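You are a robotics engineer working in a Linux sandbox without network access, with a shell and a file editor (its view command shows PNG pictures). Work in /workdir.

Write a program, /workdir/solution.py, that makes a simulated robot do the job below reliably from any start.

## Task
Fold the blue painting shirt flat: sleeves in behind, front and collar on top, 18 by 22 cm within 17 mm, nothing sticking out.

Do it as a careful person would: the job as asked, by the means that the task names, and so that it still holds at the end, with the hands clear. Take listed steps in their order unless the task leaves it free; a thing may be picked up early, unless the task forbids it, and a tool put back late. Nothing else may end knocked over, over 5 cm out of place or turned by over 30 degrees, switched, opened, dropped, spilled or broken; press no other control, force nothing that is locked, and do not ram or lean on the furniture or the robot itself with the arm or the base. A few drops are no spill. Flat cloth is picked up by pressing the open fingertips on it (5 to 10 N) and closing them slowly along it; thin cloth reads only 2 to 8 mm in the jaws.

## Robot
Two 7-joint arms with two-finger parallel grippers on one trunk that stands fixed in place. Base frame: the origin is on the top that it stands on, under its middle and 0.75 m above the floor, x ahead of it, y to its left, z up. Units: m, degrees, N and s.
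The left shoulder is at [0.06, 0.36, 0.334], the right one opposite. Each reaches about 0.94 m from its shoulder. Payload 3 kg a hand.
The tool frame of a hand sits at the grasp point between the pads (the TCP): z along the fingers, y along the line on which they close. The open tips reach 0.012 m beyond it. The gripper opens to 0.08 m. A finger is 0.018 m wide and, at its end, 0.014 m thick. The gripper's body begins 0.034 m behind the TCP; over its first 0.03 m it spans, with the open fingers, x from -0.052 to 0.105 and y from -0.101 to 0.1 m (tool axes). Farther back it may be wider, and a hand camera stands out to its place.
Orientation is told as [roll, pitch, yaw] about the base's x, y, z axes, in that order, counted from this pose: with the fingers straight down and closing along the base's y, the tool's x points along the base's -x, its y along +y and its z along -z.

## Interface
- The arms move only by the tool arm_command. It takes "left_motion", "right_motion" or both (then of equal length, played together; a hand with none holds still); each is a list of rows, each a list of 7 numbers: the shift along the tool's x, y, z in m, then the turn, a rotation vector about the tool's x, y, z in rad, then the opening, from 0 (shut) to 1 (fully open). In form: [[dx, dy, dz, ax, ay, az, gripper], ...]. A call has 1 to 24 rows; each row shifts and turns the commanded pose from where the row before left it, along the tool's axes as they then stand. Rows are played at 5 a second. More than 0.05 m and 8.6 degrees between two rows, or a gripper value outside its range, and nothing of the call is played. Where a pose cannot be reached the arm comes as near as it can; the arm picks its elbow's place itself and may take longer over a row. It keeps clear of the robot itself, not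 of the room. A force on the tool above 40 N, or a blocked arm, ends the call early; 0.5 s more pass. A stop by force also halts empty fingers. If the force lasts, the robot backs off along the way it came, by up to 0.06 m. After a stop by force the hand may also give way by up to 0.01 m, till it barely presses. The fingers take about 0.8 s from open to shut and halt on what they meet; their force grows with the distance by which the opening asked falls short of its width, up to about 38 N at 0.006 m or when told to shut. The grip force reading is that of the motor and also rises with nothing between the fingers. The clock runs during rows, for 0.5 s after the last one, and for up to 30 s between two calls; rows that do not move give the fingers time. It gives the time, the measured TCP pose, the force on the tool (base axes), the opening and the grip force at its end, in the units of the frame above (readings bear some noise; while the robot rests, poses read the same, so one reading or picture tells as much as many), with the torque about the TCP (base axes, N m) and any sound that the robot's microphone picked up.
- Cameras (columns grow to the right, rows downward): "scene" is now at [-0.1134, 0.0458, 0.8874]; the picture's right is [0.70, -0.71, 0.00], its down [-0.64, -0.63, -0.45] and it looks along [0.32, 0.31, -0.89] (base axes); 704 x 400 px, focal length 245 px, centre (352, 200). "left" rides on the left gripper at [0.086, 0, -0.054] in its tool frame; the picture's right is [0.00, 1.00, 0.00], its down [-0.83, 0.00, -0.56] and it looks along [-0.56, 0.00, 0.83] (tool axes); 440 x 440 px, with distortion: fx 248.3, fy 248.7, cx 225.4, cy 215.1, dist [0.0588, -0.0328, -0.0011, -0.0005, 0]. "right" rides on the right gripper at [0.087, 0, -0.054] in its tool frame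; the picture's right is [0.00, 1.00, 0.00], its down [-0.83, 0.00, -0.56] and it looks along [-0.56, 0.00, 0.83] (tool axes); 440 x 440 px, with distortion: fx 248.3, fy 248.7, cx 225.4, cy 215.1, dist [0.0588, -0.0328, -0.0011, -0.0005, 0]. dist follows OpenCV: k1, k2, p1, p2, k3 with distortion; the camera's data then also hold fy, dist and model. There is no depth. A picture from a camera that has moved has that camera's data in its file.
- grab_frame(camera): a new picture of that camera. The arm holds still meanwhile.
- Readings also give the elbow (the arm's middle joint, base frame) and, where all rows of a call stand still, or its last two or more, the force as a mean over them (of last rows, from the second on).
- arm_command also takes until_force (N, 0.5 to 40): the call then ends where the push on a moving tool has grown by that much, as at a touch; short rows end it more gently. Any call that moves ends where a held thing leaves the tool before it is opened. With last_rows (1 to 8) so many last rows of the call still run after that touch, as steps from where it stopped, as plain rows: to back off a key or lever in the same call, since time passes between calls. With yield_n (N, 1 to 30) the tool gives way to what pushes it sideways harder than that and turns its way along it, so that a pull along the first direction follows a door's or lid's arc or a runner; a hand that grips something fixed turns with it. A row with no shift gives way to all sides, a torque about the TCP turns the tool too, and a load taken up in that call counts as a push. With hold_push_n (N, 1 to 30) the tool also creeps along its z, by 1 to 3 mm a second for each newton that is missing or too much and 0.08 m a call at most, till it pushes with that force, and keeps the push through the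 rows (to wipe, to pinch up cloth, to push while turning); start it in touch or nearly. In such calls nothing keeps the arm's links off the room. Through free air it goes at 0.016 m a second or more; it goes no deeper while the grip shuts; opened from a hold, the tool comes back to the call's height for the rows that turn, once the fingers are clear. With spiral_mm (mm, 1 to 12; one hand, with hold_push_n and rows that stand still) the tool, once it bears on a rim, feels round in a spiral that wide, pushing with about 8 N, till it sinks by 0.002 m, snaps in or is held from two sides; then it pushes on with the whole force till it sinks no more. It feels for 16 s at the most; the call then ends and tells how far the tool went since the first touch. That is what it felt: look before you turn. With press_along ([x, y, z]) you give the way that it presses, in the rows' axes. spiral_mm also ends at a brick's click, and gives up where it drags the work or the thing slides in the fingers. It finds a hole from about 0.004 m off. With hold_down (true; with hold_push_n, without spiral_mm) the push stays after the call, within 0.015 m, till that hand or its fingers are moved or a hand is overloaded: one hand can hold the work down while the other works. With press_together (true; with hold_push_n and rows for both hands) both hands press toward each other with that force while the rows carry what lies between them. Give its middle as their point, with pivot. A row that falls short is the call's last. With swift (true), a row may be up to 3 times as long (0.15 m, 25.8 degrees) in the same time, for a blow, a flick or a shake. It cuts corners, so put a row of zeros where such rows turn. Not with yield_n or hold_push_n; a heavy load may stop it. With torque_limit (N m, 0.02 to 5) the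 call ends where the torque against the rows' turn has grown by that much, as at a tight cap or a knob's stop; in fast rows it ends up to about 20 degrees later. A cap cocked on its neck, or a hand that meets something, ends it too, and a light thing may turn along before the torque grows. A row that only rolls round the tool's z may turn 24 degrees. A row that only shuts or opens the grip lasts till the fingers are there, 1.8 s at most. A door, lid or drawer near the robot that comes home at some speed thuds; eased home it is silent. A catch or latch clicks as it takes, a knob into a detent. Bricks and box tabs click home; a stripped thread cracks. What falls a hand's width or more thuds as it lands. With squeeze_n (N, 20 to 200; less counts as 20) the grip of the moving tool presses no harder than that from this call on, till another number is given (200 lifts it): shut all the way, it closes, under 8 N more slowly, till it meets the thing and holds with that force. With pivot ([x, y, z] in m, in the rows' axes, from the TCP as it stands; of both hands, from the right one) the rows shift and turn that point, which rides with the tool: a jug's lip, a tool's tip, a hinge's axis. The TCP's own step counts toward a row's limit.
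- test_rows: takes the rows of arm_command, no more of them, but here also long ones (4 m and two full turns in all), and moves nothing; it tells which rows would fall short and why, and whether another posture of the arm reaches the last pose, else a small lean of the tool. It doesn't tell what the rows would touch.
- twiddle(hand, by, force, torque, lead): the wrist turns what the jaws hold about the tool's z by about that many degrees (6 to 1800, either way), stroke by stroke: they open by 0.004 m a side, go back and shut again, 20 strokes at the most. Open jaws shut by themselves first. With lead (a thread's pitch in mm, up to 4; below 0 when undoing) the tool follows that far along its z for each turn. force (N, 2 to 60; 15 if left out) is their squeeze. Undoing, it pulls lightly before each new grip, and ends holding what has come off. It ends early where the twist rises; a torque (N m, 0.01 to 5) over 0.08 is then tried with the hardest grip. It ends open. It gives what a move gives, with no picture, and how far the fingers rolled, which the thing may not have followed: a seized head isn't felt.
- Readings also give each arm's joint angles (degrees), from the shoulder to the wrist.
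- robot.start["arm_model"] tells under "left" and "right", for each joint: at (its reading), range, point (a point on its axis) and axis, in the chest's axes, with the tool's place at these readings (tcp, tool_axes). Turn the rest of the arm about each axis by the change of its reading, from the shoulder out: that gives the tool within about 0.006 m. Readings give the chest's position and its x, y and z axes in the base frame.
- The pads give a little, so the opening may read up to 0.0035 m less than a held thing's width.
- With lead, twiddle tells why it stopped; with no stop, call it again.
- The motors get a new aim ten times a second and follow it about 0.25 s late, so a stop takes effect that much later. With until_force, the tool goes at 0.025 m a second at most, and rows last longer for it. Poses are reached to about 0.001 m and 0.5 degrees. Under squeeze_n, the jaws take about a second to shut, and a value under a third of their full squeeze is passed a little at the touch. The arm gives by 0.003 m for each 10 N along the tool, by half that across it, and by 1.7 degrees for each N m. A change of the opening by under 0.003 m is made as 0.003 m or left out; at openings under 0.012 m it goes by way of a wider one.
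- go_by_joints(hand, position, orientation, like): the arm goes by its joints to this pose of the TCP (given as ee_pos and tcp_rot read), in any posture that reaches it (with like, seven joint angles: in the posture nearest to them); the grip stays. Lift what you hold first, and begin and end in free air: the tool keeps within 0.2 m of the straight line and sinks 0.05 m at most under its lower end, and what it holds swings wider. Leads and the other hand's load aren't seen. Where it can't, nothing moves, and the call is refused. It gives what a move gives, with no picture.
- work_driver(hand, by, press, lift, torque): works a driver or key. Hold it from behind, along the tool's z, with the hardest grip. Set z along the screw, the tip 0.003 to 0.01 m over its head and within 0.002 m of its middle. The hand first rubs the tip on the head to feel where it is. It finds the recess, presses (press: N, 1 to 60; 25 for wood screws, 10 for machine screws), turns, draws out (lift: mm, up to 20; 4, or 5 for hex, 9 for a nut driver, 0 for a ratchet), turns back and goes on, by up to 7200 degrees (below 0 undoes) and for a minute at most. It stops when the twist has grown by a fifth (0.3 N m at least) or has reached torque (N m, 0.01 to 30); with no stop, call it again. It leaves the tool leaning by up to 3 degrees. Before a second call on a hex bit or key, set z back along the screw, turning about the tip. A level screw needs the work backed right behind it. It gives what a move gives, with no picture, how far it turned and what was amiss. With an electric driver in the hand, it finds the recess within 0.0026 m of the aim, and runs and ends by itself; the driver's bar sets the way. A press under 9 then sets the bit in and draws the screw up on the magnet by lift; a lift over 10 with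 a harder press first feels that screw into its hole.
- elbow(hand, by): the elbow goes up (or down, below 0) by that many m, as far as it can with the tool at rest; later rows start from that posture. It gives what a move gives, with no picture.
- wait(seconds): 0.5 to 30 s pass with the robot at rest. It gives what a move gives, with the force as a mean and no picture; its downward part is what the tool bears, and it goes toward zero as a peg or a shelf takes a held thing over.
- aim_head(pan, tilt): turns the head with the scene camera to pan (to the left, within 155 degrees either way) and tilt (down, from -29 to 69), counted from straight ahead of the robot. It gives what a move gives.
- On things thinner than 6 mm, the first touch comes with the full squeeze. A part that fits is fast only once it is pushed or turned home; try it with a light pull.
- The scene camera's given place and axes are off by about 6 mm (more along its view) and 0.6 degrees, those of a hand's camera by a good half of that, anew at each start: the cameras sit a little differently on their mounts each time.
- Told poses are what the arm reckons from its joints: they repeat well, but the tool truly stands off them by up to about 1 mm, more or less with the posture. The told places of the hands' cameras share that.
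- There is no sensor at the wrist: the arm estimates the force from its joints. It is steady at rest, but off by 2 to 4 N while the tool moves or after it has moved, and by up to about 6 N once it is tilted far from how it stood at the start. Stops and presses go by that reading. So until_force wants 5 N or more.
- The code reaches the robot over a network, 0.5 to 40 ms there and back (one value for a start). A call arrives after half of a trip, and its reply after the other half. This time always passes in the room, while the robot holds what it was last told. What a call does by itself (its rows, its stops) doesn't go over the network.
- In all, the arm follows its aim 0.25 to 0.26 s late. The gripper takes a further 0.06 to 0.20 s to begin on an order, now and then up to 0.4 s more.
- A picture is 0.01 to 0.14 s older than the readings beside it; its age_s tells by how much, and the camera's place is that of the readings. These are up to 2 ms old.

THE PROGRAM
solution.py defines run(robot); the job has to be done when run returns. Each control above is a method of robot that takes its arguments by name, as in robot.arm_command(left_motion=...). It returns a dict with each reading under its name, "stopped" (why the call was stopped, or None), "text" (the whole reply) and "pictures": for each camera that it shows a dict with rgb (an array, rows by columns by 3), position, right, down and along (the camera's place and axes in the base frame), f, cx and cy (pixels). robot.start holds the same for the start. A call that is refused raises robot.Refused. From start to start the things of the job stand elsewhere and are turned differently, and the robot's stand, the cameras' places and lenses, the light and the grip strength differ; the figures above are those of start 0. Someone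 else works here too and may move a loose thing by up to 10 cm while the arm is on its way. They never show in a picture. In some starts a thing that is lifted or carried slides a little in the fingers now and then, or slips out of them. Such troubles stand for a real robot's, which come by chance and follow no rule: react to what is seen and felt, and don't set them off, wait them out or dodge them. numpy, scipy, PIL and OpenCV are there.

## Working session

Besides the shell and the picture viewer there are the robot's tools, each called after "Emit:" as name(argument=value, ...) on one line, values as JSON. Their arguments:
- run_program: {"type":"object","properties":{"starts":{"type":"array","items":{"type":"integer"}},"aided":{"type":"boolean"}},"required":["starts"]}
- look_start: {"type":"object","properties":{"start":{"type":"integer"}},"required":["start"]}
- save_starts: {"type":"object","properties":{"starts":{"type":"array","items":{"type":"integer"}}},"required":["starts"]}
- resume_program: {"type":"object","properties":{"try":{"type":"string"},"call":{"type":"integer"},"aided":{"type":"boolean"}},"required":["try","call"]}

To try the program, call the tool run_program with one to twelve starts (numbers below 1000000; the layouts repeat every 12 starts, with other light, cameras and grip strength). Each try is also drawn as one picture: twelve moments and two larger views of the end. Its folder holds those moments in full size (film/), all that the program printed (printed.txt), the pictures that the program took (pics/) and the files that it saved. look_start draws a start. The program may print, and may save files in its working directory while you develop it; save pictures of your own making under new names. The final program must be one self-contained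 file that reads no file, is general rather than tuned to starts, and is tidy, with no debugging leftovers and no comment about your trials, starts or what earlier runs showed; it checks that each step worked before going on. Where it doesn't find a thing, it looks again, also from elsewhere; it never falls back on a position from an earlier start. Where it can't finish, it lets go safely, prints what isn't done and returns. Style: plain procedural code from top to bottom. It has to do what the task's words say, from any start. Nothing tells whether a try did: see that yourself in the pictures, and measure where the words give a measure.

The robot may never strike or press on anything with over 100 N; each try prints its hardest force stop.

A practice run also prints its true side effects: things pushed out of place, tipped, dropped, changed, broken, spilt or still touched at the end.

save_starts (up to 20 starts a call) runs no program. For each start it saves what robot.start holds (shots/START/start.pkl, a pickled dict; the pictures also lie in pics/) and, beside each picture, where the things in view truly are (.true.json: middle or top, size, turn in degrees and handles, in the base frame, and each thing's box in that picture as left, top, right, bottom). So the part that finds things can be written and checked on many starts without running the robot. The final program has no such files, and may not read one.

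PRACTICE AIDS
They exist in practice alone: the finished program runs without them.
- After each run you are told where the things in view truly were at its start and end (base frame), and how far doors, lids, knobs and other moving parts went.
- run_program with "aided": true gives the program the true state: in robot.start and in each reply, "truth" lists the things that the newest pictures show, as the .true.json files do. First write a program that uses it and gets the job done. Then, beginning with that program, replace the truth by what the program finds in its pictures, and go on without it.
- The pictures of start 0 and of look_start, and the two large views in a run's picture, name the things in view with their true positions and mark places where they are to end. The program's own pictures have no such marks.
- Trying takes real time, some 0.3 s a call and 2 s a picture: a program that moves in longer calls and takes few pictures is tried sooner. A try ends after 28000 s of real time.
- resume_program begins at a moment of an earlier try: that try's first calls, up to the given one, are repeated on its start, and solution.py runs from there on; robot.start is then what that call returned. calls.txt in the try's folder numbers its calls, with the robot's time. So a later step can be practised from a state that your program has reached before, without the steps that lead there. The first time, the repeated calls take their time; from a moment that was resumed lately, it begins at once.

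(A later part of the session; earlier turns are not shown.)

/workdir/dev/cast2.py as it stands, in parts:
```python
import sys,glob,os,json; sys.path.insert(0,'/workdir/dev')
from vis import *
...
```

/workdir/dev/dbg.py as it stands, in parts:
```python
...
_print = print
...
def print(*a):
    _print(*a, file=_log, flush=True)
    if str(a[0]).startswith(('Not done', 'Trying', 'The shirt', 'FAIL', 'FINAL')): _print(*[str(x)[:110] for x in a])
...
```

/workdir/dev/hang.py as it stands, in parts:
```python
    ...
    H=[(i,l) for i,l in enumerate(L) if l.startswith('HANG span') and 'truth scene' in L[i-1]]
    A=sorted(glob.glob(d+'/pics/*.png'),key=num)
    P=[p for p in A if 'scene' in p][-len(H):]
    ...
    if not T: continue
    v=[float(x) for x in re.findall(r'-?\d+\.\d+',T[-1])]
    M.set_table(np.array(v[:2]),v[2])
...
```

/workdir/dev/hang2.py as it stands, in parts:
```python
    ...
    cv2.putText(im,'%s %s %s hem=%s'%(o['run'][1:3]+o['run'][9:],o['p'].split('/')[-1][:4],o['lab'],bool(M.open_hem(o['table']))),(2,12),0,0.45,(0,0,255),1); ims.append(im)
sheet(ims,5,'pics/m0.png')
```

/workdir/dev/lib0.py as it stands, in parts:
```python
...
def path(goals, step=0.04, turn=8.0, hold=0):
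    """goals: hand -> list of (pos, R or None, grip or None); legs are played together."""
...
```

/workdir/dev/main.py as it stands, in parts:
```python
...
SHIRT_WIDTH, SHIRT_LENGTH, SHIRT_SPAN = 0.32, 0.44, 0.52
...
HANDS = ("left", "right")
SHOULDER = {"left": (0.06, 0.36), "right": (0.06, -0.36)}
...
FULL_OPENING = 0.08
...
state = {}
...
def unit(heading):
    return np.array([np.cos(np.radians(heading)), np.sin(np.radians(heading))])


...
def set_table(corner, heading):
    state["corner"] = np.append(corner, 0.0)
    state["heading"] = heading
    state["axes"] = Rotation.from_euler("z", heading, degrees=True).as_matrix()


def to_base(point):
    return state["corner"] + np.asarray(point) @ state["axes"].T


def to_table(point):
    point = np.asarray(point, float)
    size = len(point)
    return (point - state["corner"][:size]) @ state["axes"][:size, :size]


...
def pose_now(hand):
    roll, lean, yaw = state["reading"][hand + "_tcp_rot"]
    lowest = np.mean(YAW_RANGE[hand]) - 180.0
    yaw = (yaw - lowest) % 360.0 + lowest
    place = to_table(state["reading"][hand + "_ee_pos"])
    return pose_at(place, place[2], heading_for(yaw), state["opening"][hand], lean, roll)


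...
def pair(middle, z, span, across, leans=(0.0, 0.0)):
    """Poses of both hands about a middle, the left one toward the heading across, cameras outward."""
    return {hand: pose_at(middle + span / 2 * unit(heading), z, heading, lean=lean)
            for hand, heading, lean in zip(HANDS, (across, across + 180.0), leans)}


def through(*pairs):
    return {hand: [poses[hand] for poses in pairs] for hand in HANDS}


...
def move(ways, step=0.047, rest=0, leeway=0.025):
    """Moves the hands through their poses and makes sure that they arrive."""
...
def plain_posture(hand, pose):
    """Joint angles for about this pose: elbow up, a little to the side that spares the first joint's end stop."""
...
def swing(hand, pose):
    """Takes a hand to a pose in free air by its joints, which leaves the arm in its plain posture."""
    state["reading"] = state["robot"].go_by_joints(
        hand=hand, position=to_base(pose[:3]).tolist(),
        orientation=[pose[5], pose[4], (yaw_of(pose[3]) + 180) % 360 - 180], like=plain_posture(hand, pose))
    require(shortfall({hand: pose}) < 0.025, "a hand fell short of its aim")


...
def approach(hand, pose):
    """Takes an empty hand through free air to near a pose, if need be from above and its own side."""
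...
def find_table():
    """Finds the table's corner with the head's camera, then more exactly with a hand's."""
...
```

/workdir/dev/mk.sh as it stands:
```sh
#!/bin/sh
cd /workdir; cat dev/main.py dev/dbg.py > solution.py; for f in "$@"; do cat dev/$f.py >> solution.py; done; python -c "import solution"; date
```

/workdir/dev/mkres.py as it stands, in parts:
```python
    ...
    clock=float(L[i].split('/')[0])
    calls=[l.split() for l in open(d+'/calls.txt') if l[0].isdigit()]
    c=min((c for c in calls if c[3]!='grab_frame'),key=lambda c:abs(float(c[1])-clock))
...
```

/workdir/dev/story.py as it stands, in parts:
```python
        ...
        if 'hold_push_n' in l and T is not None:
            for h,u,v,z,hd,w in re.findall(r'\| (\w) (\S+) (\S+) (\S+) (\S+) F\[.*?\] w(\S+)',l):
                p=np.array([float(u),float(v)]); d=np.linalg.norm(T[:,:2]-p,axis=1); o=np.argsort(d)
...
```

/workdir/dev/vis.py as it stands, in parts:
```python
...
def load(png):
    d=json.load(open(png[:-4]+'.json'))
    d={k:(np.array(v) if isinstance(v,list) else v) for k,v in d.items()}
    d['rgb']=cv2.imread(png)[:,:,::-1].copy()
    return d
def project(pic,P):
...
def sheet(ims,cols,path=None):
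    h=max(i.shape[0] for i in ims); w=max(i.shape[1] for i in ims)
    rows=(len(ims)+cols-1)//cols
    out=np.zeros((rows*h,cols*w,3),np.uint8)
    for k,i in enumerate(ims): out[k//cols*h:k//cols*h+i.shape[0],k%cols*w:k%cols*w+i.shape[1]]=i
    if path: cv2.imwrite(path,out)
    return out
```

```bash
cd /workdir; for s in 84 85 86 87 88; do echo "== $s"; grep -n -E "passed its limit|blocked|SHORT|SWING FAILED" runs/038_start$s/log.txt | grep -v -E "ERROR|Trying" | cut -c1-330 | head -12; done; grep -h -E "passed its limit|blocked" runs/038_start{79,82}/log.txt | grep -v -E "ERROR|Trying" | cut -c1-300
```

```text
== 84
52:110.7/535 n=18  | l 0.131 0.067 0.047 -90 F[0 0 0] w2.2 g38 J[164 -99 -92  89 -98  88] e0.59 | r 0.114 0.355 0.032 90 F[2 1 0] w2.2 g38 J[ 38  17 -20 154  -3  24] e0.25  SHORT r as the arm can: row 18 (row 18: joint 1, 2 at its end (1 is at the shoulder); short by 0.022 m and 0.0 degrees)
221:481.9/2412 n=18  | l 0.131 0.066 0.046 -90 F[0 0 1] w2.0 g38 J[164 -99 -92  89 -99  88] e0.59 | r 0.114 0.354 0.033 90 F[ 0  1 -1] w3.3 g6 J[ 38  17 -20 153  -3  24] e0.25  SHORT r as the arm can: row 18 (row 18: joint 1, 2 at its end (1 is at the shoulder); short by 0.022 m and 0.0 degrees)
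263:587.1/2704 n=4  | l 0.487 0.064 0.067 -90 F[1 1 0] w29.9 g0 J[-32  11  45 164 -59   6] e0.72 | r 0.486 0.204 0.065 90 F[ 0 -1  0] w29.7 g0 J[ 64  21   3 136 -14  25] e0.36 stopped in row 4 (left hand): the arm was blocked (arm near the robot's body); the commanded pose is now the measured one
== 85
53:115.8/567 n=18  | l 0.137 0.066 0.053 -90 F[2 0 0] w2.9 g6 J[164 -99 -92  88 -99  88] e0.59 | r 0.113 0.356 0.034 90 F[ 1  2 -1] w2.9 g6 J[ 39  18 -22 152  -1  25] e0.26  SHORT r as the arm can: row 18 (row 18: joint 1, 2 at its end (1 is at the shoulder); short by 0.031 m and 0.0 degrees)
284:589.8/2792 n=18  | l 0.139 0.067 0.052 -91 F[0 0 1] w3.6 g7 J[164 -99 -92  89 -99  88] e0.59 | r 0.117 0.353 0.032 90 F[-2  1 -1] w2.9 g8 J[ 40  18 -22 152   0  25] e0.26  SHORT r as the arm can: row 18 (row 18: joint 1, 2 at its end (1 is at the shoulder); short by 0.03 m and 0.0 degrees)
367:764.6/3458 n=18  | l 0.137 0.066 0.052 -90 F[-2 -1  1] w3.0 g5 J[164 -99 -92  88 -99  88] e0.59 | r 0.116 0.356 0.032 90 F[-1  1 -2] w3.0 g4 J[ 40  18 -22 152  -1  25] e0.26  SHORT r as the arm can: row 18 (row 18: joint 1, 2 at its end (1 is at the shoulder); short by 0.03 m and 0.0 degrees)
415:871.8/3699 n=4  | l 0.458 0.037 0.127 -88 F[-1  0  0] w30.0 g0 J[  48   19  -26  129 -164  -33] e0.64 | r 0.440 0.250 0.151 91 F[-1 -1 -1] w29.6 g0 J[ 55   1   8 149   0  30] e0.33  SHORT r as the arm can: row 4 (row 4: joint 5, 6 at its end (1 is at the shoulder); short by 0.035 m and 2.0 degrees)
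417:875.3/3703 n=2  | l 0.457 0.037 0.128 -88 F[-1 -1  0] w30.0 g0 J[  48   19  -26  129 -164  -33] e0.64  SHORT r as the arm can: row 2 (row 2: joint 5, 6 at its end (1 is at the shoulder); short by 0.028 m and 2.0 degrees)
== 86
52:108.6/524 n=18  | l 0.131 0.068 0.044 -90 F[-1 -1  0] w2.9 g4 J[164 -99 -93  89 -98  87] e0.59 | r 0.114 0.355 0.033 90 F[ 1  2 -1] w2.9 g6 J[ 38  17 -20 153  -2  24] e0.25  SHORT r as the arm can: row 18 (row 18: joint 1, 2 at its end (1 is at the shoulder); short by 0.018 m and 0.0 degrees)
125:261.7/1246 n=11 hold_push_n | r 0.164 0.125 0.012 171 F[0 0 1] w21.1 g0 J[ 29  35   2 123  -3  22] e0.23 stopped in row 4 (right hand): the force on the tool passed its limit at 40 N (the readings are from after the stop); the commanded pose is now the measured one
126:262.7/1252 n=5 hold_push_n | r 0.164 0.125 0.012 171 F[2 0 0] w3.2 g27 J[ 28  35   2 123  -3  22] e0.23 stopped in row 1 (right hand): the force on the tool passed its limit at 40 N (the readings are from after the stop); the commanded pose is now the measured one
148:316.9/1565 n=18  | l 0.129 0.065 0.044 -90 F[ 0 -1 -1] w3.2 g5 J[164 -98 -93  88 -98  87] e0.58 | r 0.113 0.355 0.033 90 F[1 1 0] w3.8 g5 J[ 38  17 -20 153  -3  24] e0.25  SHORT r as the arm can: row 18 (row 18: joint 1, 2 at its end (1 is at the shoulder); short by 0.018 m and 0.0 degrees)
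288:610.1/2856 n=11 hold_push_n | l 0.501 0.119 0.017 4 F[0 0 0] w21.6 g0 J[ 30  16   6 162  -9  14] e0.65 | r 0.231 0.100 0.015 184 F[0 1 2] w19.8 g0 J[ 34  36   4 121  -5  23] e0.25 stopped in row 4 (left hand): the force on the tool passed its limit at 40 N (the readings are from after the stop); the commanded pose is now the
289:616.8/2895 n=5 hold_push_n | l 0.501 0.119 0.016 4 F[0 0 2] w3.8 g4 J[ 30  16   6 162  -9  14] e0.65 | r 0.232 0.099 0.015 184 F[0 2 2] w2.9 g8 J[ 34  36   4 121  -6  24] e0.25 stopped in row 5 (left hand): the force on the tool passed its limit at 40 N (the readings are from after the stop); the commanded pose is now the me
== 87
== 88
242:491.3/2240 n=5 until_force | l 0.560 0.200 0.015 21 F[-1  1  3] w24.0 g0 J[ 56  18  14 157  34  32] e0.64 stopped in row 5 (left hand): the force on the tool passed its limit at 40 N (the readings are from after the stop); the commanded pose is now the measured one
294:585.0/2658 n=5 until_force | l 0.543 0.031 0.015 -15 F[-2  1  2] w24.0 g0 J[ 32  17  10 158 -20  36] e0.63 stopped in row 5 (left hand): the force on the tool passed its limit at 40 N (the readings are from after the stop); the commanded pose is now the measured one
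421:850.1/3537 n=4  | l 0.449 0.025 0.134 -94 F[-1  1 -1] w29.7 g0 J[  69   16  -32  133 -163  -33] e0.64 | r 0.440 0.249 0.150 87 F[ 1  2 -2] w30.0 g0 J[ 63 -14   9 166   4  28] e0.31  SHORT r as the arm can: row 4 (row 4: joint 5, 6 at its end (1 is at the shoulder); short by 0.022 m and 1.0 degrees)
423:853.3/3539 n=2  | l 0.449 0.024 0.135 -94 F[-1  0 -1] w29.7 g0 J[  69   16  -32  133 -164  -33] e0.64  SHORT r as the arm can: row 2 (row 2: joint 5, 6 at its end (1 is at the shoulder); short by 0.017 m and 1.0 degrees)
308.8/1461 n=5 until_force | l 0.556 0.141 0.015 -68 F[0 0 1] w23.8 g0 J[ 53  17  16 158 -44  37] e0.64 stopped in row 5 (left hand): the force on the tool passed its limit at 40 N (the readings are from after the stop); the commanded pose is now the measured one
510.2/3312 n=17  | l 0.461 0.210 0.070 -0 F[-1  2 -1] w3.0 g11 J[ 35   7  19 158  -2  25] e0.69 | r 0.261 0.092 0.016 238 F[-1  0  0] w2.3 g5 J[ -6  50  46 117 -61  41] e0.12 stopped in row 1 (right hand): the arm was blocked (forearm on something outside); the commanded pose is now the measured one
```

```bash
cd /workdir; cat > dev/missed.py <<'E'
"""missed.py RUN: the close looks before tip pinches that missed, with the pinch place marked"""
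import sys,glob,os,re; sys.path.insert(0,'/workdir/dev')
from vis import *
import main as M
num=lambda p:int(os.path.basename(p).split('_')[0])
ims=[]
for d in sorted(glob.glob('runs/%s_*'%sys.argv[1])):
    L=open(d+'/log.txt').read().split('\n'); T=[l for l in L if l.startswith('TABLE')]
    if len(T)<2: continue
    v=[float(x) for x in re.findall(r'-?\d+\.\d+',T[-1])]; M.set_table(np.array(v[:2]),v[2])
    calls=[l for l in open(d+'/calls.txt')]
    P=sorted(glob.glob(d+'/pics/*.png'),key=num)
    tm={}
    for c in calls:
        m=re.match(r'\s*(\d+)\D+?([\d.]+)',c)
        if m: tm[int(m.group(1))]=float(m.group(2))
    last=-99
    for i,l in enumerate(L):
        if 'hold_push_n' in l and l.count('|')==1 and 'MISS' in L[i+1]+L[i+2]:
            t=float(l.split('/')[0]); h,u,vv,z,hd=re.findall(r'\| (\w) (\S+) (\S+) (\S+) (\S+)',l)[0]
            if t-last<35: last=t; continue
            last=t
            p=[p for p in P if tm.get(num(p),0)<t][-1]; s=load(p); im=cv2.imread(p)
            c=np.array([float(u),float(vv)]); y=M.unit(float(hd)+90)
            for k in (-1,1):
                q=project(s,M.to_base([[*(c+k*0.019*y),0.003]]))[0]; cv2.circle(im,tuple(int(x) for x in q),6,(0,0,255),2)
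            im=cv2.resize(im[60:400,50:390],None,fx=0.8,fy=0.8); cv2.putText(im,'%s t%.0f %s z%s'%(d[-2:],t,h,z),(2,14),0,0.5,(0,0,255),1); ims.append(im)
sheet(ims,6,'pics/m0.png')
E
head -5 runs/038_start78/calls.txt; python dev/missed.py 038
```

```text
1 2.7 s arm_command
2 3.9 s aim_head
3 3.9 s grab_frame
4 6.8 s go_by_joints
5 6.8 s grab_frame
```

View /workdir/pics/m0.png

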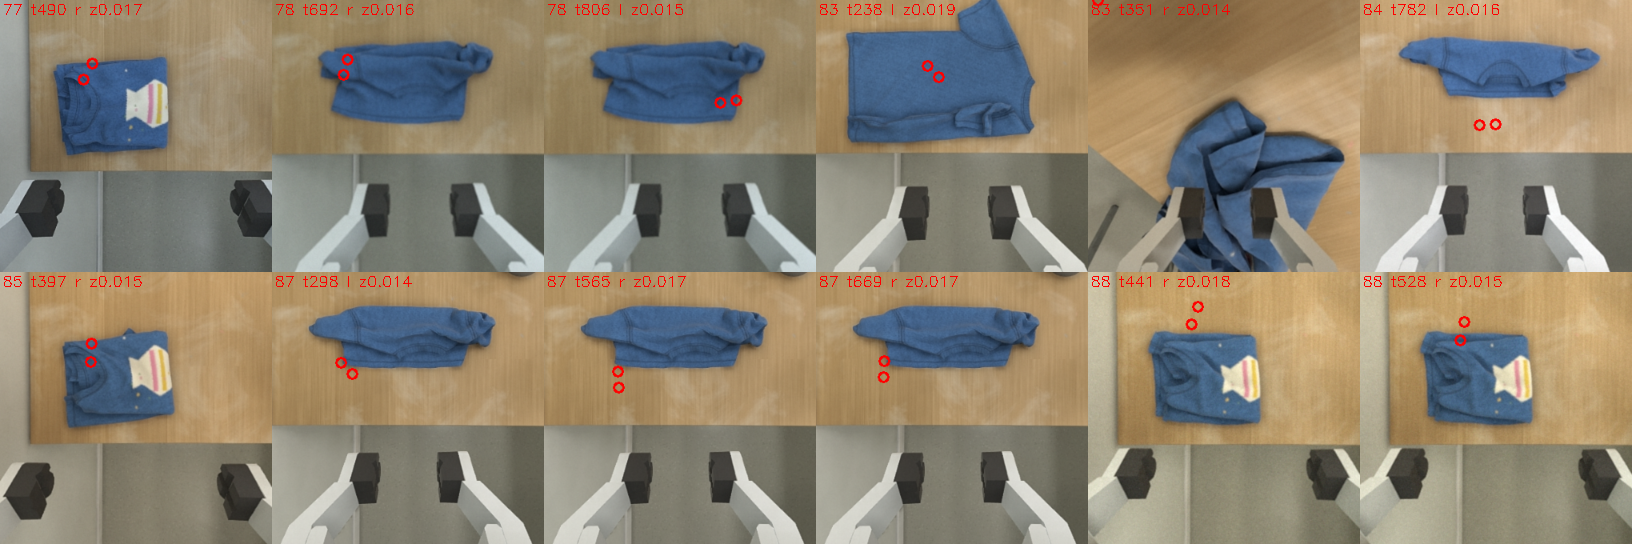

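```bash
cd /workdir; tail -3 runs/038_start78/calls.txt; wc -l runs/038_start78/calls.txt; for d in runs/03[5678]_*; do grep -m1 -B3 "n=18  | l 0.1[0-9]* 0.06" $d/log.txt | grep -o "| l [^|]*" | grep -o "J\[[^]]*\]" | tr '\n' ' ' | sed "s|^|${d#runs/} L$(( ${d##*start} % 12 )) |"; echo; done | sort -k2,2V
```

```text
429 921.1 s go_by_joints
430 921.1 s grab_frame
431 921.2 s grab_frame
431 runs/038_start78/calls.txt




036_start48 L0 J[ 48 -19 -11 118  -4  80] J[ 21 -19  11 118   4  80] J[ 30  51  10  88 -11  42] 
037_start72 L0 J[ 54 -21 -16 119  -6  81] J[ 21 -20  11 119   4  81] J[ 30  50   9  89 -10  42] 
038_start84 L0 J[ 45 -20  -9 120  -4  80] J[ 21 -19  11 118   4  80] J[164 -99 -92  89 -98  88] 
036_start49 L1 J[ 49 -20 -12 120  -4  80] J[ 22 -20  11 120   4  80] J[ 29  50  10  90 -12  41] 
037_start73 L1 J[ 45 -18  -8 118  -3  80] J[ 22 -19  11 118   3  80] J[ 30  51  10  87 -11  43] 
038_start85 L1 J[ 47 -18 -11 117  -4  80] J[ 22 -18  10 117   3  80] J[164 -99 -92  88 -99  88] 
035_start26 L2 J[ 51 -19 -14 118  -5  80] J[ 22 -19  11 118   3  80] J[ 30  51  10  87 -11  43] 
035_start38 L2 J[ 50 -19 -13 118  -4  81] J[ 21 -19  11 118   4  80] J[ 30  51  10  88 -11  42] 
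036_start50 L2 J[ 44 -20  -8 120  -3  80] J[ 22 -21  11 120   4  80] J[ 29  50  10  90 -12  41] 
037_start74 L2 J[ 48 -20 -12 119  -4  80] J[ 22 -20  11 119   4  80] J[ 29  50  10  90 -12  42] 
038_start86 L2 J[ 44 -19  -8 119  -3  80] J[ 21 -20  11 119   3  80] J[164 -99 -93  89 -98  87] 
036_start51 L3 J[ 56 -20 -12 119  -5  81] J[ 28 -20  11 119   4  80] J[ 34  50  10  90 -11  41] 
037_start75 L3 J[ 57 -21 -14 120  -5  81] J[ 27 -21  11 120   4  80] J[ 34  49  10  91 -11  41] 
038_start87 L3 J[ 55 -20 -12 120  -4  81] J[ 28 -21  11 120   4  80] J[ 34  50   9  91 -11  41] 
035_start52 L4 J[ 65 -22 -15 121  -6  81] J[ 33 -22  11 121   4  81] J[ 37  49  10  92 -12  40] 
036_start64 L4 J[ 61 -22 -11 121  -4  81] J[ 34 -22  11 121   4  81] J[ 38  48  10  93 -11  40] 
037_start76 L4 J[ 66 -22 -15 121  -6  81] J[ 34 -22  11 120   4  81] J[ 38  49  10  92 -11  41] 
038_start88 L4 J[ 66 -22 -15 121  -6  81] J[ 34 -22  11 121   4  81] J[ 38  49  10  92 -11  40] 
036_start53 L5 J[ 63 -22 -19 121  -7  81] J[ 27 -22  11 121   4  81] J[ 33  49  10  92 -12  41] 
037_start65 L5 J[ 55 -21 -13 120  -5  81] J[ 27 -21  11 120   4  80] J[ 33  49  10  91 -12  41] 
038_start77 L5 J[ 60 -20 -16 119  -6  81] J[ 27 -20  11 119   4  81] J[ 34  50  10  89 -12  42] 
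036_start54 L6 J[ 44 -19  -7 118  -2  80] J[ 22 -19  11 118   4  80] J[ 30  51  10  88 -12  42] 
037_start66 L6 J[ 46 -21 -10 120  -4  80] J[ 21 -20  11 120   4  81] J[164 -99 -93  89 -99  87] 
038_start78 L6 J[ 44 -20  -8 119  -3  80] J[ 21 -20  11 119   4  80] J[ 30  50  10  90 -11  42] 
035_start43 L7 J[ 63 -19 -14 118  -5  80] J[ 33 -19  12 118   4  80] J[ 38  52  10  86 -11  43] 
036_start55 L7 J[ 60 -20 -10 119  -4  80] J[ 35 -20  10 119   4  80] J[ 38  50  10  89 -12  42] 
037_start67 L7 J[ 64 -20 -15 120  -5  80] J[ 34 -20  11 120   4  80] J[ 38  50  10  89 -12  41] 
038_start79 L7 J[ 61 -20 -12 120  -4  81] J[ 34 -21  11 120   4  81] J[ 38  50  10  90 -11  41] 
035_start44 L8 J[ 46 -20 -10 119  -3  80] J[ 22 -20  11 119   4  80] J[ 29  50  11  90 -12  42] 
036_start56 L8 J[ 53 -20 -16 119  -6  80] J[ 21 -20  11 119   4  80] J[ 29  50  10  89 -12  42] 
037_start68 L8 J[ 54 -20 -17 118  -6  80] J[ 21 -19  11 118   4  81] J[ 30  51  10  88 -11  42] 
035_start33 L9 J[ 44 -19  -8 119  -3  80] J[ 21 -19  11 118   4  80] J[31 51  8 88 -9 42] 
035_start45 L9 J[ 47 -20 -10 119  -4  80] J[ 21 -20  11 119   4  80] J[ 30  50  10  90 -12  41] 
035_start57 L9 J[ 44 -19  -8 119  -3  80] J[ 22 -19  11 118   4  80] J[ 30  51  10  88 -11  42] 
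037_start69 L9 J[ 46 -20 -10 119  -3  80] J[ 22 -20  10 119   4  80] J[ 30  50  10  90 -11  41] 
038_start81 L9 J[ 45 -19  -9 118  -3  80] J[ 23 -19   9 119   3  80] J[164 -99 -93  89 -99  88] 
036_start58 L10 J[ 44 -19  -8 119  -3  80] J[ 21 -20  11 119   4  80] J[164 -99 -93  88 -99  87] 
037_start70 L10 J[ 54 -20 -17 119  -6  81] J[ 21 -20  11 119   4  80] J[ 30  50  10  89 -11  41] 
038_start82 L10 J[ 48 -19 -11 119  -4  81] J[ 22 -20  11 119   4  80] J[ 30  50  10  90 -12  42] 
035_start47 L11 J[ 41 -18  -6 118  -2  80] J[ 21 -18  12 118   4  81] J[ 30  51  10  87 -11  43] 
037_start71 L11 J[ 54 -20 -16 119  -6  81] J[ 21 -20  11 119   4  80] J[164 -99 -92  88 -99  87] 
038_start83 L11 J[ 48 -18 -12 118  -4  80] J[ 21 -18  11 118   4  80] J[ 29  51  10  87 -12  43] 
```

```bash
cd /workdir; cat > dev/odd.py <<'E'
import sys,glob,re
for d in sorted(sum((glob.glob('/workdir/runs/%s_*'%r) for r in sys.argv[1].split(',')),[])):
    prev={'l':False,'r':False}; out=[]
    for l in open(d+'/log.txt'):
        if not re.match(r'\s*[\d.]+/',l): continue
        for h,u,v,z,hd,J,e in re.findall(r'\| (\w) (\S+) (\S+) (\S+) (\S+) F\[.*?\] w\S+ g\S+ J\[(.*?)\] e(\S+)',l):
            j=list(map(int,J.split())); odd=abs(j[2])>58 or abs(j[4])>100 or float(e)<0.18 or j[5]<-5
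            if odd and not prev[h]: out.append('   t%s %s %s (%s %s %s %s) J%s e%s'%(l.split('/')[0],l.split()[1] if l.split()[1][0] in 'ns' else l.split()[2],h,u,v,z,hd,j,e))
            prev[h]=odd
    if out: print(d.split('/')[-1]); print('\n'.join(o for o in out if float(o.split('t')[1].split()[0])<float(sys.argv[2])))
E
python dev/odd.py 036,037,038 1000 | grep -v "J\[164, -9" | head -90
```

```text
036_start33
   t  2.4 n=9 l (-0.370 -0.359 0.420 -30) J[-5, -46, 4, 146, 3, 80] e0.11
   t  2.4 n=9 r (-0.300 0.320 0.450 45) J[29, -60, -12, 148, -10, 92] e0.14
036_start43
   t  2.0 n=7 l (-0.370 -0.360 0.420 -30) J[8, -46, -6, 146, -4, 80] e0.11
   t  2.0 n=7 r (-0.300 0.321 0.450 45) J[24, -60, -9, 148, -7, 91] e0.15
036_start48
   t  2.2 n=8 l (-0.370 -0.360 0.420 -30) J[2, -46, -2, 146, -1, 80] e0.11
   t  2.2 n=8 r (-0.299 0.320 0.450 45) J[31, -61, -13, 148, -11, 92] e0.13
   t218.7 n=4 l (0.485 0.061 0.084 -90) J[-74, 54, 81, 161, -89, 50] e0.87
036_start49
   t  2.9 n=11 l (-0.370 -0.360 0.420 -30) J[-1, -46, 1, 146, 1, 80] e0.11
   t  2.9 n=11 r (-0.300 0.320 0.450 45) J[23, -60, -8, 148, -7, 91] e0.15
   t224.3 n=11 l (0.496 0.070 0.017 -90) J[-27, 27, 37, 156, -101, 13] e0.69
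036_start50
   t  2.7 n=11 l (-0.370 -0.360 0.420 -30) J[6, -46, -5, 146, -4, 80] e0.11
   t  2.7 n=11 r (-0.300 0.320 0.449 45) J[26, -60, -10, 148, -8, 91] e0.14
036_start51
   t  2.3 n=8 l (-0.369 -0.360 0.420 -30) J[-1, -46, 1, 146, 0, 80] e0.11
   t  2.3 n=8 r (-0.300 0.320 0.450 45) J[26, -60, -10, 148, -9, 92] e0.14
   t206.1 n=5 l (0.497 0.070 0.017 -91) J[-17, 26, 36, 156, -101, 13] e0.67
036_start53
   t  2.4 n=8 l (-0.369 -0.360 0.420 -30) J[5, -46, -3, 146, -2, 80] e0.11
   t  2.4 n=8 r (-0.300 0.320 0.450 45) J[30, -61, -12, 148, -10, 92] e0.14
   t277.4 n=6 l (0.483 0.059 0.031 -90) J[37, 15, -3, 169, -13, -9] e0.64
036_start54
   t  3.6 n=11 l (-0.369 -0.360 0.421 -30) J[0, -46, 0, 146, 0, 80] e0.11
   t  3.6 n=11 r (-0.301 0.320 0.450 45) J[20, -59, -7, 148, -6, 91] e0.15
036_start55
   t  2.0 n=7 l (-0.370 -0.360 0.419 -30) J[8, -46, -6, 146, -4, 80] e0.11
   t  2.0 n=7 r (-0.299 0.320 0.450 45) J[21, -60, -7, 148, -6, 91] e0.15
   t201.3 n=6 l (0.507 0.071 0.032 -90) J[63, 15, -22, 170, -36, -10] e0.65
036_start56
   t  2.6 n=10 l (-0.370 -0.360 0.420 -30) J[-3, -46, 2, 146, 2, 80] e0.11
   t  2.6 n=10 r (-0.299 0.319 0.449 45) J[28, -60, -11, 148, -10, 92] e0.14
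036_start58
   t  2.6 n=10 l (-0.370 -0.360 0.420 -30) J[-5, -46, 4, 146, 2, 80] e0.11
   t  2.6 n=10 r (-0.300 0.320 0.449 45) J[27, -60, -10, 148, -9, 92] e0.14
036_start64
   t  1.8 n=6 l (-0.370 -0.360 0.419 -30) J[4, -46, -3, 146, -2, 80] e0.11
   t  1.8 n=6 r (-0.300 0.320 0.450 45) J[23, -60, -8, 148, -7, 91] e0.15
   t199.8 n=6 l (0.488 0.065 0.032 -91) J[62, 16, -22, 168, -40, -10] e0.64
037_start65
   t  2.6 n=10 l (-0.369 -0.360 0.419 -30) J[1, -46, -1, 146, 0, 80] e0.11
   t  2.6 n=10 r (-0.300 0.320 0.450 45) J[23, -60, -8, 148, -7, 91] e0.15
   t213.7 n=5 l (0.489 0.064 0.016 -91) J[-28, 30, 44, 156, -101, 18] e0.69
   t234.9 n=4 l (0.220 0.009 0.149 -91) J[-19, 39, 59, 116, -44, 51] e0.64
037_start66
   t  2.5 n=9 l (-0.369 -0.360 0.420 -30) J[-3, -46, 2, 146, 2, 80] e0.11
   t  2.5 n=9 r (-0.301 0.320 0.451 45) J[29, -60, -11, 147, -10, 92] e0.14
   t217.1 n=11 l (0.496 0.067 0.016 -91) J[-38, 31, 45, 157, -101, 18] e0.72
   t229.4 n=4 l (0.220 0.013 0.150 -91) J[-24, 41, 60, 114, -46, 52] e0.65
037_start67
   t  2.0 n=7 l (-0.369 -0.360 0.420 -30) J[5, -47, -4, 146, -3, 80] e0.11
   t  2.0 n=7 r (-0.300 0.320 0.449 45) J[28, -61, -11, 148, -9, 92] e0.14
   t208.8 n=6 l (0.500 0.065 0.033 -90) J[53, 14, -10, 170, -17, -10] e0.65
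037_start68
   t  2.8 n=11 l (-0.370 -0.360 0.419 -30) J[7, -46, -5, 146, -4, 80] e0.11
   t  2.8 n=11 r (-0.300 0.320 0.449 45) J[23, -60, -8, 148, -7, 91] e0.15
037_start69
   t  2.5 n=10 l (-0.369 -0.360 0.421 -30) J[-2, -46, 2, 146, 1, 80] e0.11
   t  2.5 n=10 r (-0.300 0.320 0.450 45) J[21, -60, -7, 148, -6, 91] e0.15
037_start70
   t  2.8 n=11 l (-0.370 -0.360 0.420 -30) J[2, -46, -2, 146, -1, 80] e0.11
   t  2.8 n=11 r (-0.300 0.320 0.449 45) J[22, -60, -7, 148, -6, 91] e0.15
037_start71
   t  2.3 n=8 l (-0.370 -0.360 0.420 -30) J[1, -46, -1, 146, 0, 80] e0.11
   t  2.3 n=8 r (-0.299 0.320 0.450 45) J[29, -61, -12, 148, -10, 92] e0.14
037_start72
   t  2.5 n=10 l (-0.369 -0.360 0.420 -30) J[-2, -46, 2, 146, 1, 80] e0.11
   t  2.5 n=10 r (-0.299 0.320 0.449 45) J[20, -60, -6, 148, -5, 91] e0.15
037_start73
   t  2.9 n=11 l (-0.370 -0.360 0.421 -30) J[-1, -46, 1, 146, 1, 80] e0.11
   t  2.9 n=11 r (-0.300 0.320 0.450 45) J[20, -59, -7, 148, -5, 91] e0.15
037_start74
   t  2.4 n=9 l (-0.370 -0.359 0.419 -30) J[-1, -46, 1, 146, 1, 80] e0.11
   t  2.4 n=9 r (-0.300 0.320 0.449 45) J[46, -65, -21, 147, -19, 96] e0.10
037_start75
   t  2.3 n=9 l (-0.370 -0.360 0.419 -30) J[5, -46, -4, 146, -3, 80] e0.11
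   t  2.3 n=9 r (-0.299 0.319 0.450 45) J[18, -60, -6, 148, -4, 91] e0.16
   t209.9 n=11 l (0.485 0.061 0.016 -90) J[-19, 27, 36, 156, -101, 13] e0.67
037_start76
   t  2.3 n=9 l (-0.370 -0.360 0.420 -30) J[5, -46, -4, 146, -3, 80] e0.11
   t  2.3 n=9 r (-0.299 0.320 0.450 45) J[22, -60, -7, 148, -6, 91] e0.15
   t198.2 n=6 l (0.496 0.073 0.032 -89) J[68, 17, -30, 167, -52, -11] e0.64
038_start77
   t  2.1 n=8 l (-0.369 -0.360 0.419 -30) J[-1, -46, 1, 146, 1, 80] e0.11
   t  2.1 n=8 r (-0.300 0.320 0.449 45) J[28, -61, -11, 148, -10, 92] e0.14
   t725.1 n=6 l (0.489 0.082 0.032 -87) J[47, 15, -11, 168, -22, -9] e0.65
038_start78
```

```bash
cd /workdir; cat > dev/twist.py <<'E'
_plain = plain_posture
def run(robot):
    state.update(robot=robot, reading=robot.start, opening={hand: FULL_OPENING for hand in HANDS})
    find_table()
    corner, heading = state['corner'][:2].copy(), state['heading']
    rng = np.random.default_rng(1)
    span = SHIRT_WIDTH - 0.032
    out = {}
    for k in range(4):
        for twist in (8, 14, 19, 25):
            set_table(corner + rng.normal(0, 0.003, 2), heading + rng.normal(0, 0.4))
            def posture(hand, pose):
                j = _plain(hand, pose)
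                if hand == 'left':
                    j[0] += j[2] - twist; j[2] = twist
                return j
            top = pair(np.array([0.36, 0.21]), 0.47, span, -90, (0, 22))
            try:
                move(through(pair(np.array([0.25, 0.21]), 0.2, span, -90, (0, 22))), leeway=1) if out else approach('left', top['left'])
                globals()['plain_posture'] = posture
                for hand in HANDS: swing(hand, top[hand])
                globals()['plain_posture'] = _plain
                j0 = state['reading']['left_joint angles'][2]
                way = [(0.36, 0.47, 22), (0.5, 0.46, 22), (0.5, 0.425, 22), (0.48, 0.39, 22), (0.3, 0.21, 32), (0.115, 0.05, 15)]
                move(through(*(pair((u, 0.21), z, span, -90, (0, lean)) for u, z, lean in way)), step=0.048, leeway=1)
                j = state['reading']['left_joint angles']
                out.setdefault(twist, []).append('%d>%d,%d' % (j0, j[0], j[2]))
            except Exception as e:
                out.setdefault(twist, []).append('E' + repr(e)[:30])
    for t in out: _print(t, ' '.join(out[t]))
E
dev/mk.sh twist
```

```text
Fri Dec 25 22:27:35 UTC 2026
```

Emit:
run_program(starts=[84,85,86,81,88], aided=true)

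```text
start 84: the program ran to its end; ended at 232 s after 69 calls; force stops 0; side effects: none; picture: runs/042_start84/film.png
truly, at the start (base frame, m): blue painting shirt middle [0.295, 0.14, 0.022], its own corners (two of the hem, then the upper outer ends) [[0.301, 0.196, 0.003], [0.298, 0.134, 0.002], [0.225, 0.143, 0.001], [0.416, 0.12, 0.002]], the middle of its top edge [0.302, 0.083, 0.002], 22% lying open
truly, at the end (base frame, m): blue painting shirt middle [0.295, 0.14, 0.022], its own corners (two of the hem, then the upper outer ends) [[0.301, 0.196, 0.003], [0.298, 0.134, 0.002], [0.225, 0.143, 0.001], [0.416, 0.12, 0.002]], the middle of its top edge [0.302, 0.083, 0.002], 22% lying open
8 6>163,-90 6>163,-90 6>33,6 6>32,6
14 10>163,-91 11>163,-92 10>163,-93 11>163,-91
19 14>163,-90 14>163,-90 14>163,-89 14>163,-90
25 19>163,-90 19>163,-90 19>163,-90 18>163,-90

start 85: the program ran to its end; ended at 226 s after 69 calls; force stops 0; side effects: none; picture: runs/042_start85/film.png
truly, at the start (base frame, m): blue painting shirt middle [0.315, 0.122, 0.022], its own corners (two of the hem, then the upper outer ends) [[0.333, 0.174, 0.003], [0.317, 0.115, 0.002], [0.248, 0.14, 0.001], [0.429, 0.075, 0.002]], the middle of its top edge [0.31, 0.064, 0.002], 22% lying open
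truly, at the end (base frame, m): blue painting shirt middle [0.315, 0.122, 0.022], its own corners (two of the hem, then the upper outer ends) [[0.333, 0.174, 0.003], [0.317, 0.115, 0.002], [0.248, 0.14, 0.001], [0.429, 0.075, 0.002]], the middle of its top edge [0.31, 0.064, 0.002], 22% lying open
8 6>163,-89 6>163,-89 5>33,6 6>32,6
14 11>163,-90 10>163,-89 11>163,-90 11>163,-90
19 14>163,-90 14>163,-90 15>163,-89 15>29,10
25 19>30,9 19>163,-90 19>163,-91 18>163,-91

start 86: the program ran to its end; ended at 206 s after 69 calls; force stops 0; side effects: none; picture: runs/042_start86/film.png
truly, at the start (base frame, m): blue painting shirt middle [0.251, 0.139, 0.022], its own corners (two of the hem, then the upper outer ends) [[0.287, 0.182, 0.003], [0.25, 0.132, 0.002], [0.195, 0.181, 0.001], [0.339, 0.054, 0.002]], the middle of its top edge [0.224, 0.088, 0.002], 22% lying open
truly, at the end (base frame, m): blue painting shirt middle [0.251, 0.139, 0.022], its own corners (two of the hem, then the upper outer ends) [[0.287, 0.182, 0.003], [0.25, 0.132, 0.002], [0.195, 0.181, 0.001], [0.339, 0.054, 0.002]], the middle of its top edge [0.224, 0.088, 0.002], 22% lying open
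8 6>31,6 6>163,-90 6>32,6 6>32,6
14 10>33,5 11>163,-92 10>29,9 11>163,-90
19 14>28,10 14>163,-90 15>163,-90 14>27,12
25 18>163,-93 19>163,-91 19>163,-90 18>163,-90

start 81: the program ran to its end; ended at 227 s after 69 calls; force stops 0; side effects: none; picture: runs/042_start81/film.png
truly, at the start (base frame, m): blue painting shirt middle [0.31, 0.127, 0.022], its own corners (two of the hem, then the upper outer ends) [[0.321, 0.181, 0.003], [0.312, 0.12, 0.002], [0.24, 0.138, 0.001], [0.428, 0.094, 0.002]], the middle of its top edge [0.311, 0.069, 0.002], 22% lying open
truly, at the end (base frame, m): blue painting shirt middle [0.31, 0.127, 0.022], its own corners (two of the hem, then the upper outer ends) [[0.321, 0.181, 0.003], [0.312, 0.12, 0.002], [0.24, 0.138, 0.001], [0.428, 0.094, 0.002]], the middle of its top edge [0.311, 0.069, 0.002], 22% lying open
8 8>163,-90 6>163,-90 5>34,5 6>32,7
14 11>163,-91 10>163,-90 11>163,-90 9>163,-90
19 14>163,-90 14>163,-90 15>163,-92 15>163,-90
25 18>163,-90 18>163,-91 19>163,-90 18>163,-90

start 88: the program ran to its end; ended at 157 s after 69 calls; force stops 0; side effects: none; picture: runs/042_start88/film.png
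truly, at the start (base frame, m): blue painting shirt middle [0.165, 0.003, 0.022], its own corners (two of the hem, then the upper outer ends) [[0.175, 0.058, 0.003], [0.167, -0.004, 0.002], [0.095, 0.013, 0.001], [0.284, -0.028, 0.002]], the middle of its top edge [0.166, -0.055, 0.002], 22% lying open
truly, at the end (base frame, m): blue painting shirt middle [0.165, 0.003, 0.022], its own corners (two of the hem, then the upper outer ends) [[0.175, 0.058, 0.003], [0.167, -0.004, 0.002], [0.095, 0.013, 0.001], [0.284, -0.028, 0.002]], the middle of its top edge [0.166, -0.055, 0.002], 22% lying open
8 7>41,6 6>41,6 7>42,6 6>41,6
14 10>38,10 11>37,10 11>38,10 10>37,10
19 13>35,13 14>35,13 14>35,13 14>35,13
25 19>31,17 18>31,16 19>31,17 18>32,16
```

```bash
cd /workdir; python - <<'E'
import sys,re; sys.path.insert(0,'dev')
import main as M, numpy as np
for s in (84,85,88,79,87):
    v=[float(x) for x in re.findall(r'-?\d+\.\d+',re.findall(r'TABLE.*',open('runs/038_start%d/log.txt'%s).read())[-1])]
    M.set_table(np.array(v[:2]),v[2])
    print(s,np.round(M.to_table(M.SHOULDER['left']),2),np.round(M.to_table(M.SHOULDER['right']),2),[[round(M.plain_posture(h,M.pair((u,0.21),z,0.288,-90,(0,l))[h])[1]) for h in M.HANDS] for u,z,l in [(0.36, 0.47, 22), (0.5, 0.46, 22), (0.48, 0.39, 22),(0.42,0.33,25),(0.36,0.27,29),(0.33,0.24,30), (0.3, 0.21, 32),(0.25,0.16,28),(0.2,0.11,24), (0.115, 0.032, 15)]])
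E
```

```text
84 [0.81 0.16] [0.29 0.66] [[-19, -31], [-44, -22], [-40, -23], [-26, -22], [-11, -16], [-3, -12], [4, -7], [17, -1], [29, 6], [50, 20]]
85 [0.82 0.16] [0.3  0.67] [[-17, -30], [-42, -22], [-38, -23], [-24, -21], [-10, -15], [-2, -12], [6, -6], [18, 0], [30, 7], [51, 21]]
88 [0.8  0.05] [0.29 0.56] [[-21, -50], [-47, -38], [-43, -40], [-29, -42], [-13, -37], [-5, -33], [3, -26], [15, -18], [28, -6], [49, 14]]
79 [0.81 0.05] [0.3  0.56] [[-20, -50], [-46, -39], [-42, -41], [-28, -42], [-12, -37], [-5, -33], [3, -25], [16, -17], [28, -5], [49, 15]]
87 [0.81 0.09] [0.3  0.61] [[-20, -41], [-46, -31], [-42, -32], [-28, -32], [-12, -26], [-5, -22], [3, -15], [16, -9], [28, 1], [49, 17]]
```

```bash
cd /workdir; cat > dev/twist.py <<'E'
_plain = plain_posture
def run(robot):
    state.update(robot=robot, reading=robot.start, opening={hand: FULL_OPENING for hand in HANDS})
    find_table()
    corner, heading = state['corner'][:2].copy(), state['heading']
    rng = np.random.default_rng(1)
    span = SHIRT_WIDTH - 0.032
    out = {}
    P = lambda way: through(*(pair((u, 0.21), z, span, -90, (0, lean)) for u, z, lean in way))
    for k in range(5):
        for twist, split in ((0, 0), (4, 0), (14, 1), (14, 2)):
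            set_table(corner + rng.normal(0, 0.003, 2), heading + rng.normal(0, 0.4))
            def posture(hand, pose):
                j = _plain(hand, pose)
                if hand == 'left':
                    j[0] += j[2] - twist; j[2] = twist
                return j
            top = pair(np.array([0.36, 0.21]), 0.47, span, -90, (0, 22))
            try:
                move(through(pair(np.array([0.25, 0.21]), 0.2, span, -90, (0, 22))), leeway=1) if out else approach('left', top['left'])
                globals()['plain_posture'] = posture
                for hand in HANDS: swing(hand, top[hand])
                globals()['plain_posture'] = _plain
                way = [(0.36, 0.47, 22), (0.5, 0.46, 22), (0.5, 0.425, 22), (0.48, 0.39, 22)]
                if split == 0:
                    move(P(way + [(0.3, 0.21, 32), (0.115, 0.032, 15)]), step=0.048, leeway=1)
                elif split == 1:
                    move(P(way + [(0.335, 0.245, 30)]), step=0.048, leeway=1)
                    swing('left', P([(0.285, 0.195, 32)])['left'][0])
                    move(P([(0.26, 0.17, 28), (0.115, 0.032, 15)]), step=0.048, leeway=1)
                else:
                    move(P(way + [(0.3, 0.21, 32)]), step=0.048, leeway=1)
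                    swing('left', P([(0.3, 0.21, 32)])['left'][0])
                    move(P([(0.115, 0.032, 15)]), step=0.048, leeway=1)
                j = state['reading']['left_joint angles']
                out.setdefault((twist, split), []).append('%d,%d/%d' % (j[0], j[2], state['reading']['right_joint angles'][2]))
            except Exception as e:
                out.setdefault((twist, split), []).append('E' + repr(e)[:30])
    for t in out: _print(t, ' '.join(out[t]))
E
dev/mk.sh twist
```

```text
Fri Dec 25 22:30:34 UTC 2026
```

Emit:
run_program(starts=[84,85,81,88], aided=true)

```text
start 84: the program ran to its end; ended at 253 s after 98 calls; force stops 0; side effects: none; picture: runs/043_start84/film.png
truly, at the start (base frame, m): blue painting shirt middle [0.295, 0.14, 0.022], its own corners (two of the hem, then the upper outer ends) [[0.301, 0.196, 0.003], [0.298, 0.134, 0.002], [0.225, 0.143, 0.001], [0.416, 0.12, 0.002]], the middle of its top edge [0.302, 0.083, 0.002], 22% lying open
truly, at the end (base frame, m): blue painting shirt middle [0.295, 0.14, 0.022], its own corners (two of the hem, then the upper outer ends) [[0.301, 0.196, 0.003], [0.298, 0.134, 0.002], [0.225, 0.143, 0.001], [0.416, 0.12, 0.002]], the middle of its top edge [0.302, 0.083, 0.002], 22% lying open
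(0, 0) 163,-92/-19 163,-93/-19 37,1/-19 36,1/-20 163,-92/-19
(4, 0) 163,-93/-18 163,-92/-19 163,-92/-19 163,-92/-19 163,-93/-18
(14, 1) 28,10/-22 ERefused('it found no way there ERefused('it found no way there 21,14/-6 30,9/-21
(14, 2) ERefused('it found no way there ERefused('it found no way there ERefused('it found no way there ERefused('it found no way there ERefused('it found no way there

start 85: the program ran to its end; ended at 275 s after 103 calls; force stops 0; side effects: none; picture: runs/043_start85/film.png
truly, at the start (base frame, m): blue painting shirt middle [0.315, 0.122, 0.022], its own corners (two of the hem, then the upper outer ends) [[0.333, 0.174, 0.003], [0.317, 0.115, 0.002], [0.248, 0.14, 0.001], [0.429, 0.075, 0.002]], the middle of its top edge [0.31, 0.064, 0.002], 22% lying open
truly, at the end (base frame, m): blue painting shirt middle [0.315, 0.122, 0.022], its own corners (two of the hem, then the upper outer ends) [[0.333, 0.174, 0.003], [0.317, 0.115, 0.002], [0.248, 0.14, 0.001], [0.429, 0.075, 0.002]], the middle of its top edge [0.31, 0.064, 0.002], 22% lying open
(0, 0) 163,-91/-21 163,-91/-21 36,2/-21 33,6/-22 163,-92/-20
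(4, 0) 163,-92/-20 163,-91/-17 163,-91/-21 163,-91/-22 163,-92/-20
(14, 1) 23,12/-8 31,8/-21 ERefused('it found no way there 30,9/-18 29,10/-18
(14, 2) 29,10/-16 29,9/-20 28,11/-15 ERefused('it found no way there 29,9/-22

start 81: the program ran to its end; ended at 249 s after 100 calls; force stops 0; side effects: none; picture: runs/043_start81/film.png
truly, at the start (base frame, m): blue painting shirt middle [0.31, 0.127, 0.022], its own corners (two of the hem, then the upper outer ends) [[0.321, 0.181, 0.003], [0.312, 0.12, 0.002], [0.24, 0.138, 0.001], [0.428, 0.094, 0.002]], the middle of its top edge [0.311, 0.069, 0.002], 22% lying open
truly, at the end (base frame, m): blue painting shirt middle [0.31, 0.127, 0.022], its own corners (two of the hem, then the upper outer ends) [[0.321, 0.181, 0.003], [0.312, 0.12, 0.002], [0.24, 0.138, 0.001], [0.428, 0.094, 0.002]], the middle of its top edge [0.311, 0.069, 0.002], 22% lying open
(0, 0) 163,-92/-20 163,-92/-19 37,1/-19 37,1/-20 163,-92/-20
(4, 0) 34,4/-19 163,-92/-20 163,-92/-19 163,-91/-20 163,-92/-19
(14, 1) 30,8/-20 ERefused('it found no way there ERefused('it found no way there 21,14/-6 29,10/-21
(14, 2) 29,9/-20 ERefused('it found no way there ERefused('it found no way there ERefused('it found no way there 30,9/-20

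start 88: the program ran to its end; ended at 214 s after 105 calls; force stops 0; side effects: none; picture: runs/043_start88/film.png
truly, at the start (base frame, m): blue painting shirt middle [0.165, 0.003, 0.022], its own corners (two of the hem, then the upper outer ends) [[0.175, 0.058, 0.003], [0.167, -0.004, 0.002], [0.095, 0.013, 0.001], [0.284, -0.028, 0.002]], the middle of its top edge [0.166, -0.055, 0.002], 22% lying open
truly, at the end (base frame, m): blue painting shirt middle [0.165, 0.003, 0.022], its own corners (two of the hem, then the upper outer ends) [[0.175, 0.058, 0.003], [0.167, -0.004, 0.002], [0.095, 0.013, 0.001], [0.284, -0.028, 0.002]], the middle of its top edge [0.166, -0.055, 0.002], 22% lying open
(0, 0) 45,0/-16 46,0/-31 46,1/-41 46,0/-31 45,0/-29
(4, 0) 43,3/-36 44,2/-33 44,3/-36 44,2/-34 43,3/-31
(14, 1) 38,9/-35 38,9/-32 38,9/-29 38,9/-34 38,10/-34
(14, 2) 38,9/-32 38,9/-32 37,9/-23 38,9/-33 38,9/-33
```

```bash
cd /workdir; cat > dev/twist.py <<'E'
def run(robot):
    state.update(robot=robot, reading=robot.start, opening={hand: FULL_OPENING for hand in HANDS})
    find_table()
    corner, heading = state['corner'][:2].copy(), state['heading']
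    rng = np.random.default_rng(1)
    span = SHIRT_WIDTH - 0.032
    out = {}
    P = lambda way: through(*(pair((u, 0.21), z, span, -90, (0, lean)) for u, z, lean in way))
    J = lambda: '%d,%d,%d' % tuple(state['reading']['left_joint angles'][:3])
    for k in range(4):
        for split in ('steps', 'swing', 'slow', 'elbow'):
            if split == 'steps' and k > 1: continue
            set_table(corner + rng.normal(0, 0.003, 2), heading + rng.normal(0, 0.4))
            top = pair(np.array([0.36, 0.21]), 0.47, span, -90, (0, 22))
            note = []
            try:
                move(through(pair(np.array([0.25, 0.21]), 0.2, span, -90, (0, 22))), leeway=1) if out else approach('left', top['left'])
                for hand in HANDS: swing(hand, top[hand])
                way = [(0.36, 0.47, 22), (0.5, 0.46, 22), (0.5, 0.425, 22), (0.48, 0.39, 22)]
                rest = [(0.3, 0.21, 32), (0.115, 0.032, 15)]
                if split == 'steps':
                    for w in way[1:] + [(0.42, 0.33, 25), (0.36, 0.27, 29), (0.33, 0.24, 30)] + rest:
                        move(P([w]), step=0.048, leeway=1); note.append(J())
                else:
                    move(P(way + [(0.4, 0.31, 26)]), step=0.048, leeway=1); note.append(J())
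                    if split == 'swing': swing('left', pose_now('left'))
                    if split == 'elbow': state['reading'] = robot.elbow(hand='left', by=0.05)
                    move(P(rest), step=0.02 if split == 'slow' else 0.048, leeway=1); note.append(J())
            except Exception as e:
                note.append('E' + repr(e)[:12])
            out.setdefault(split, []).append('>'.join(note))
    for t in out: _print(t, '  '.join(out[t]))
E
dev/mk.sh twist
```

```text
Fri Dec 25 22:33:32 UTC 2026
```

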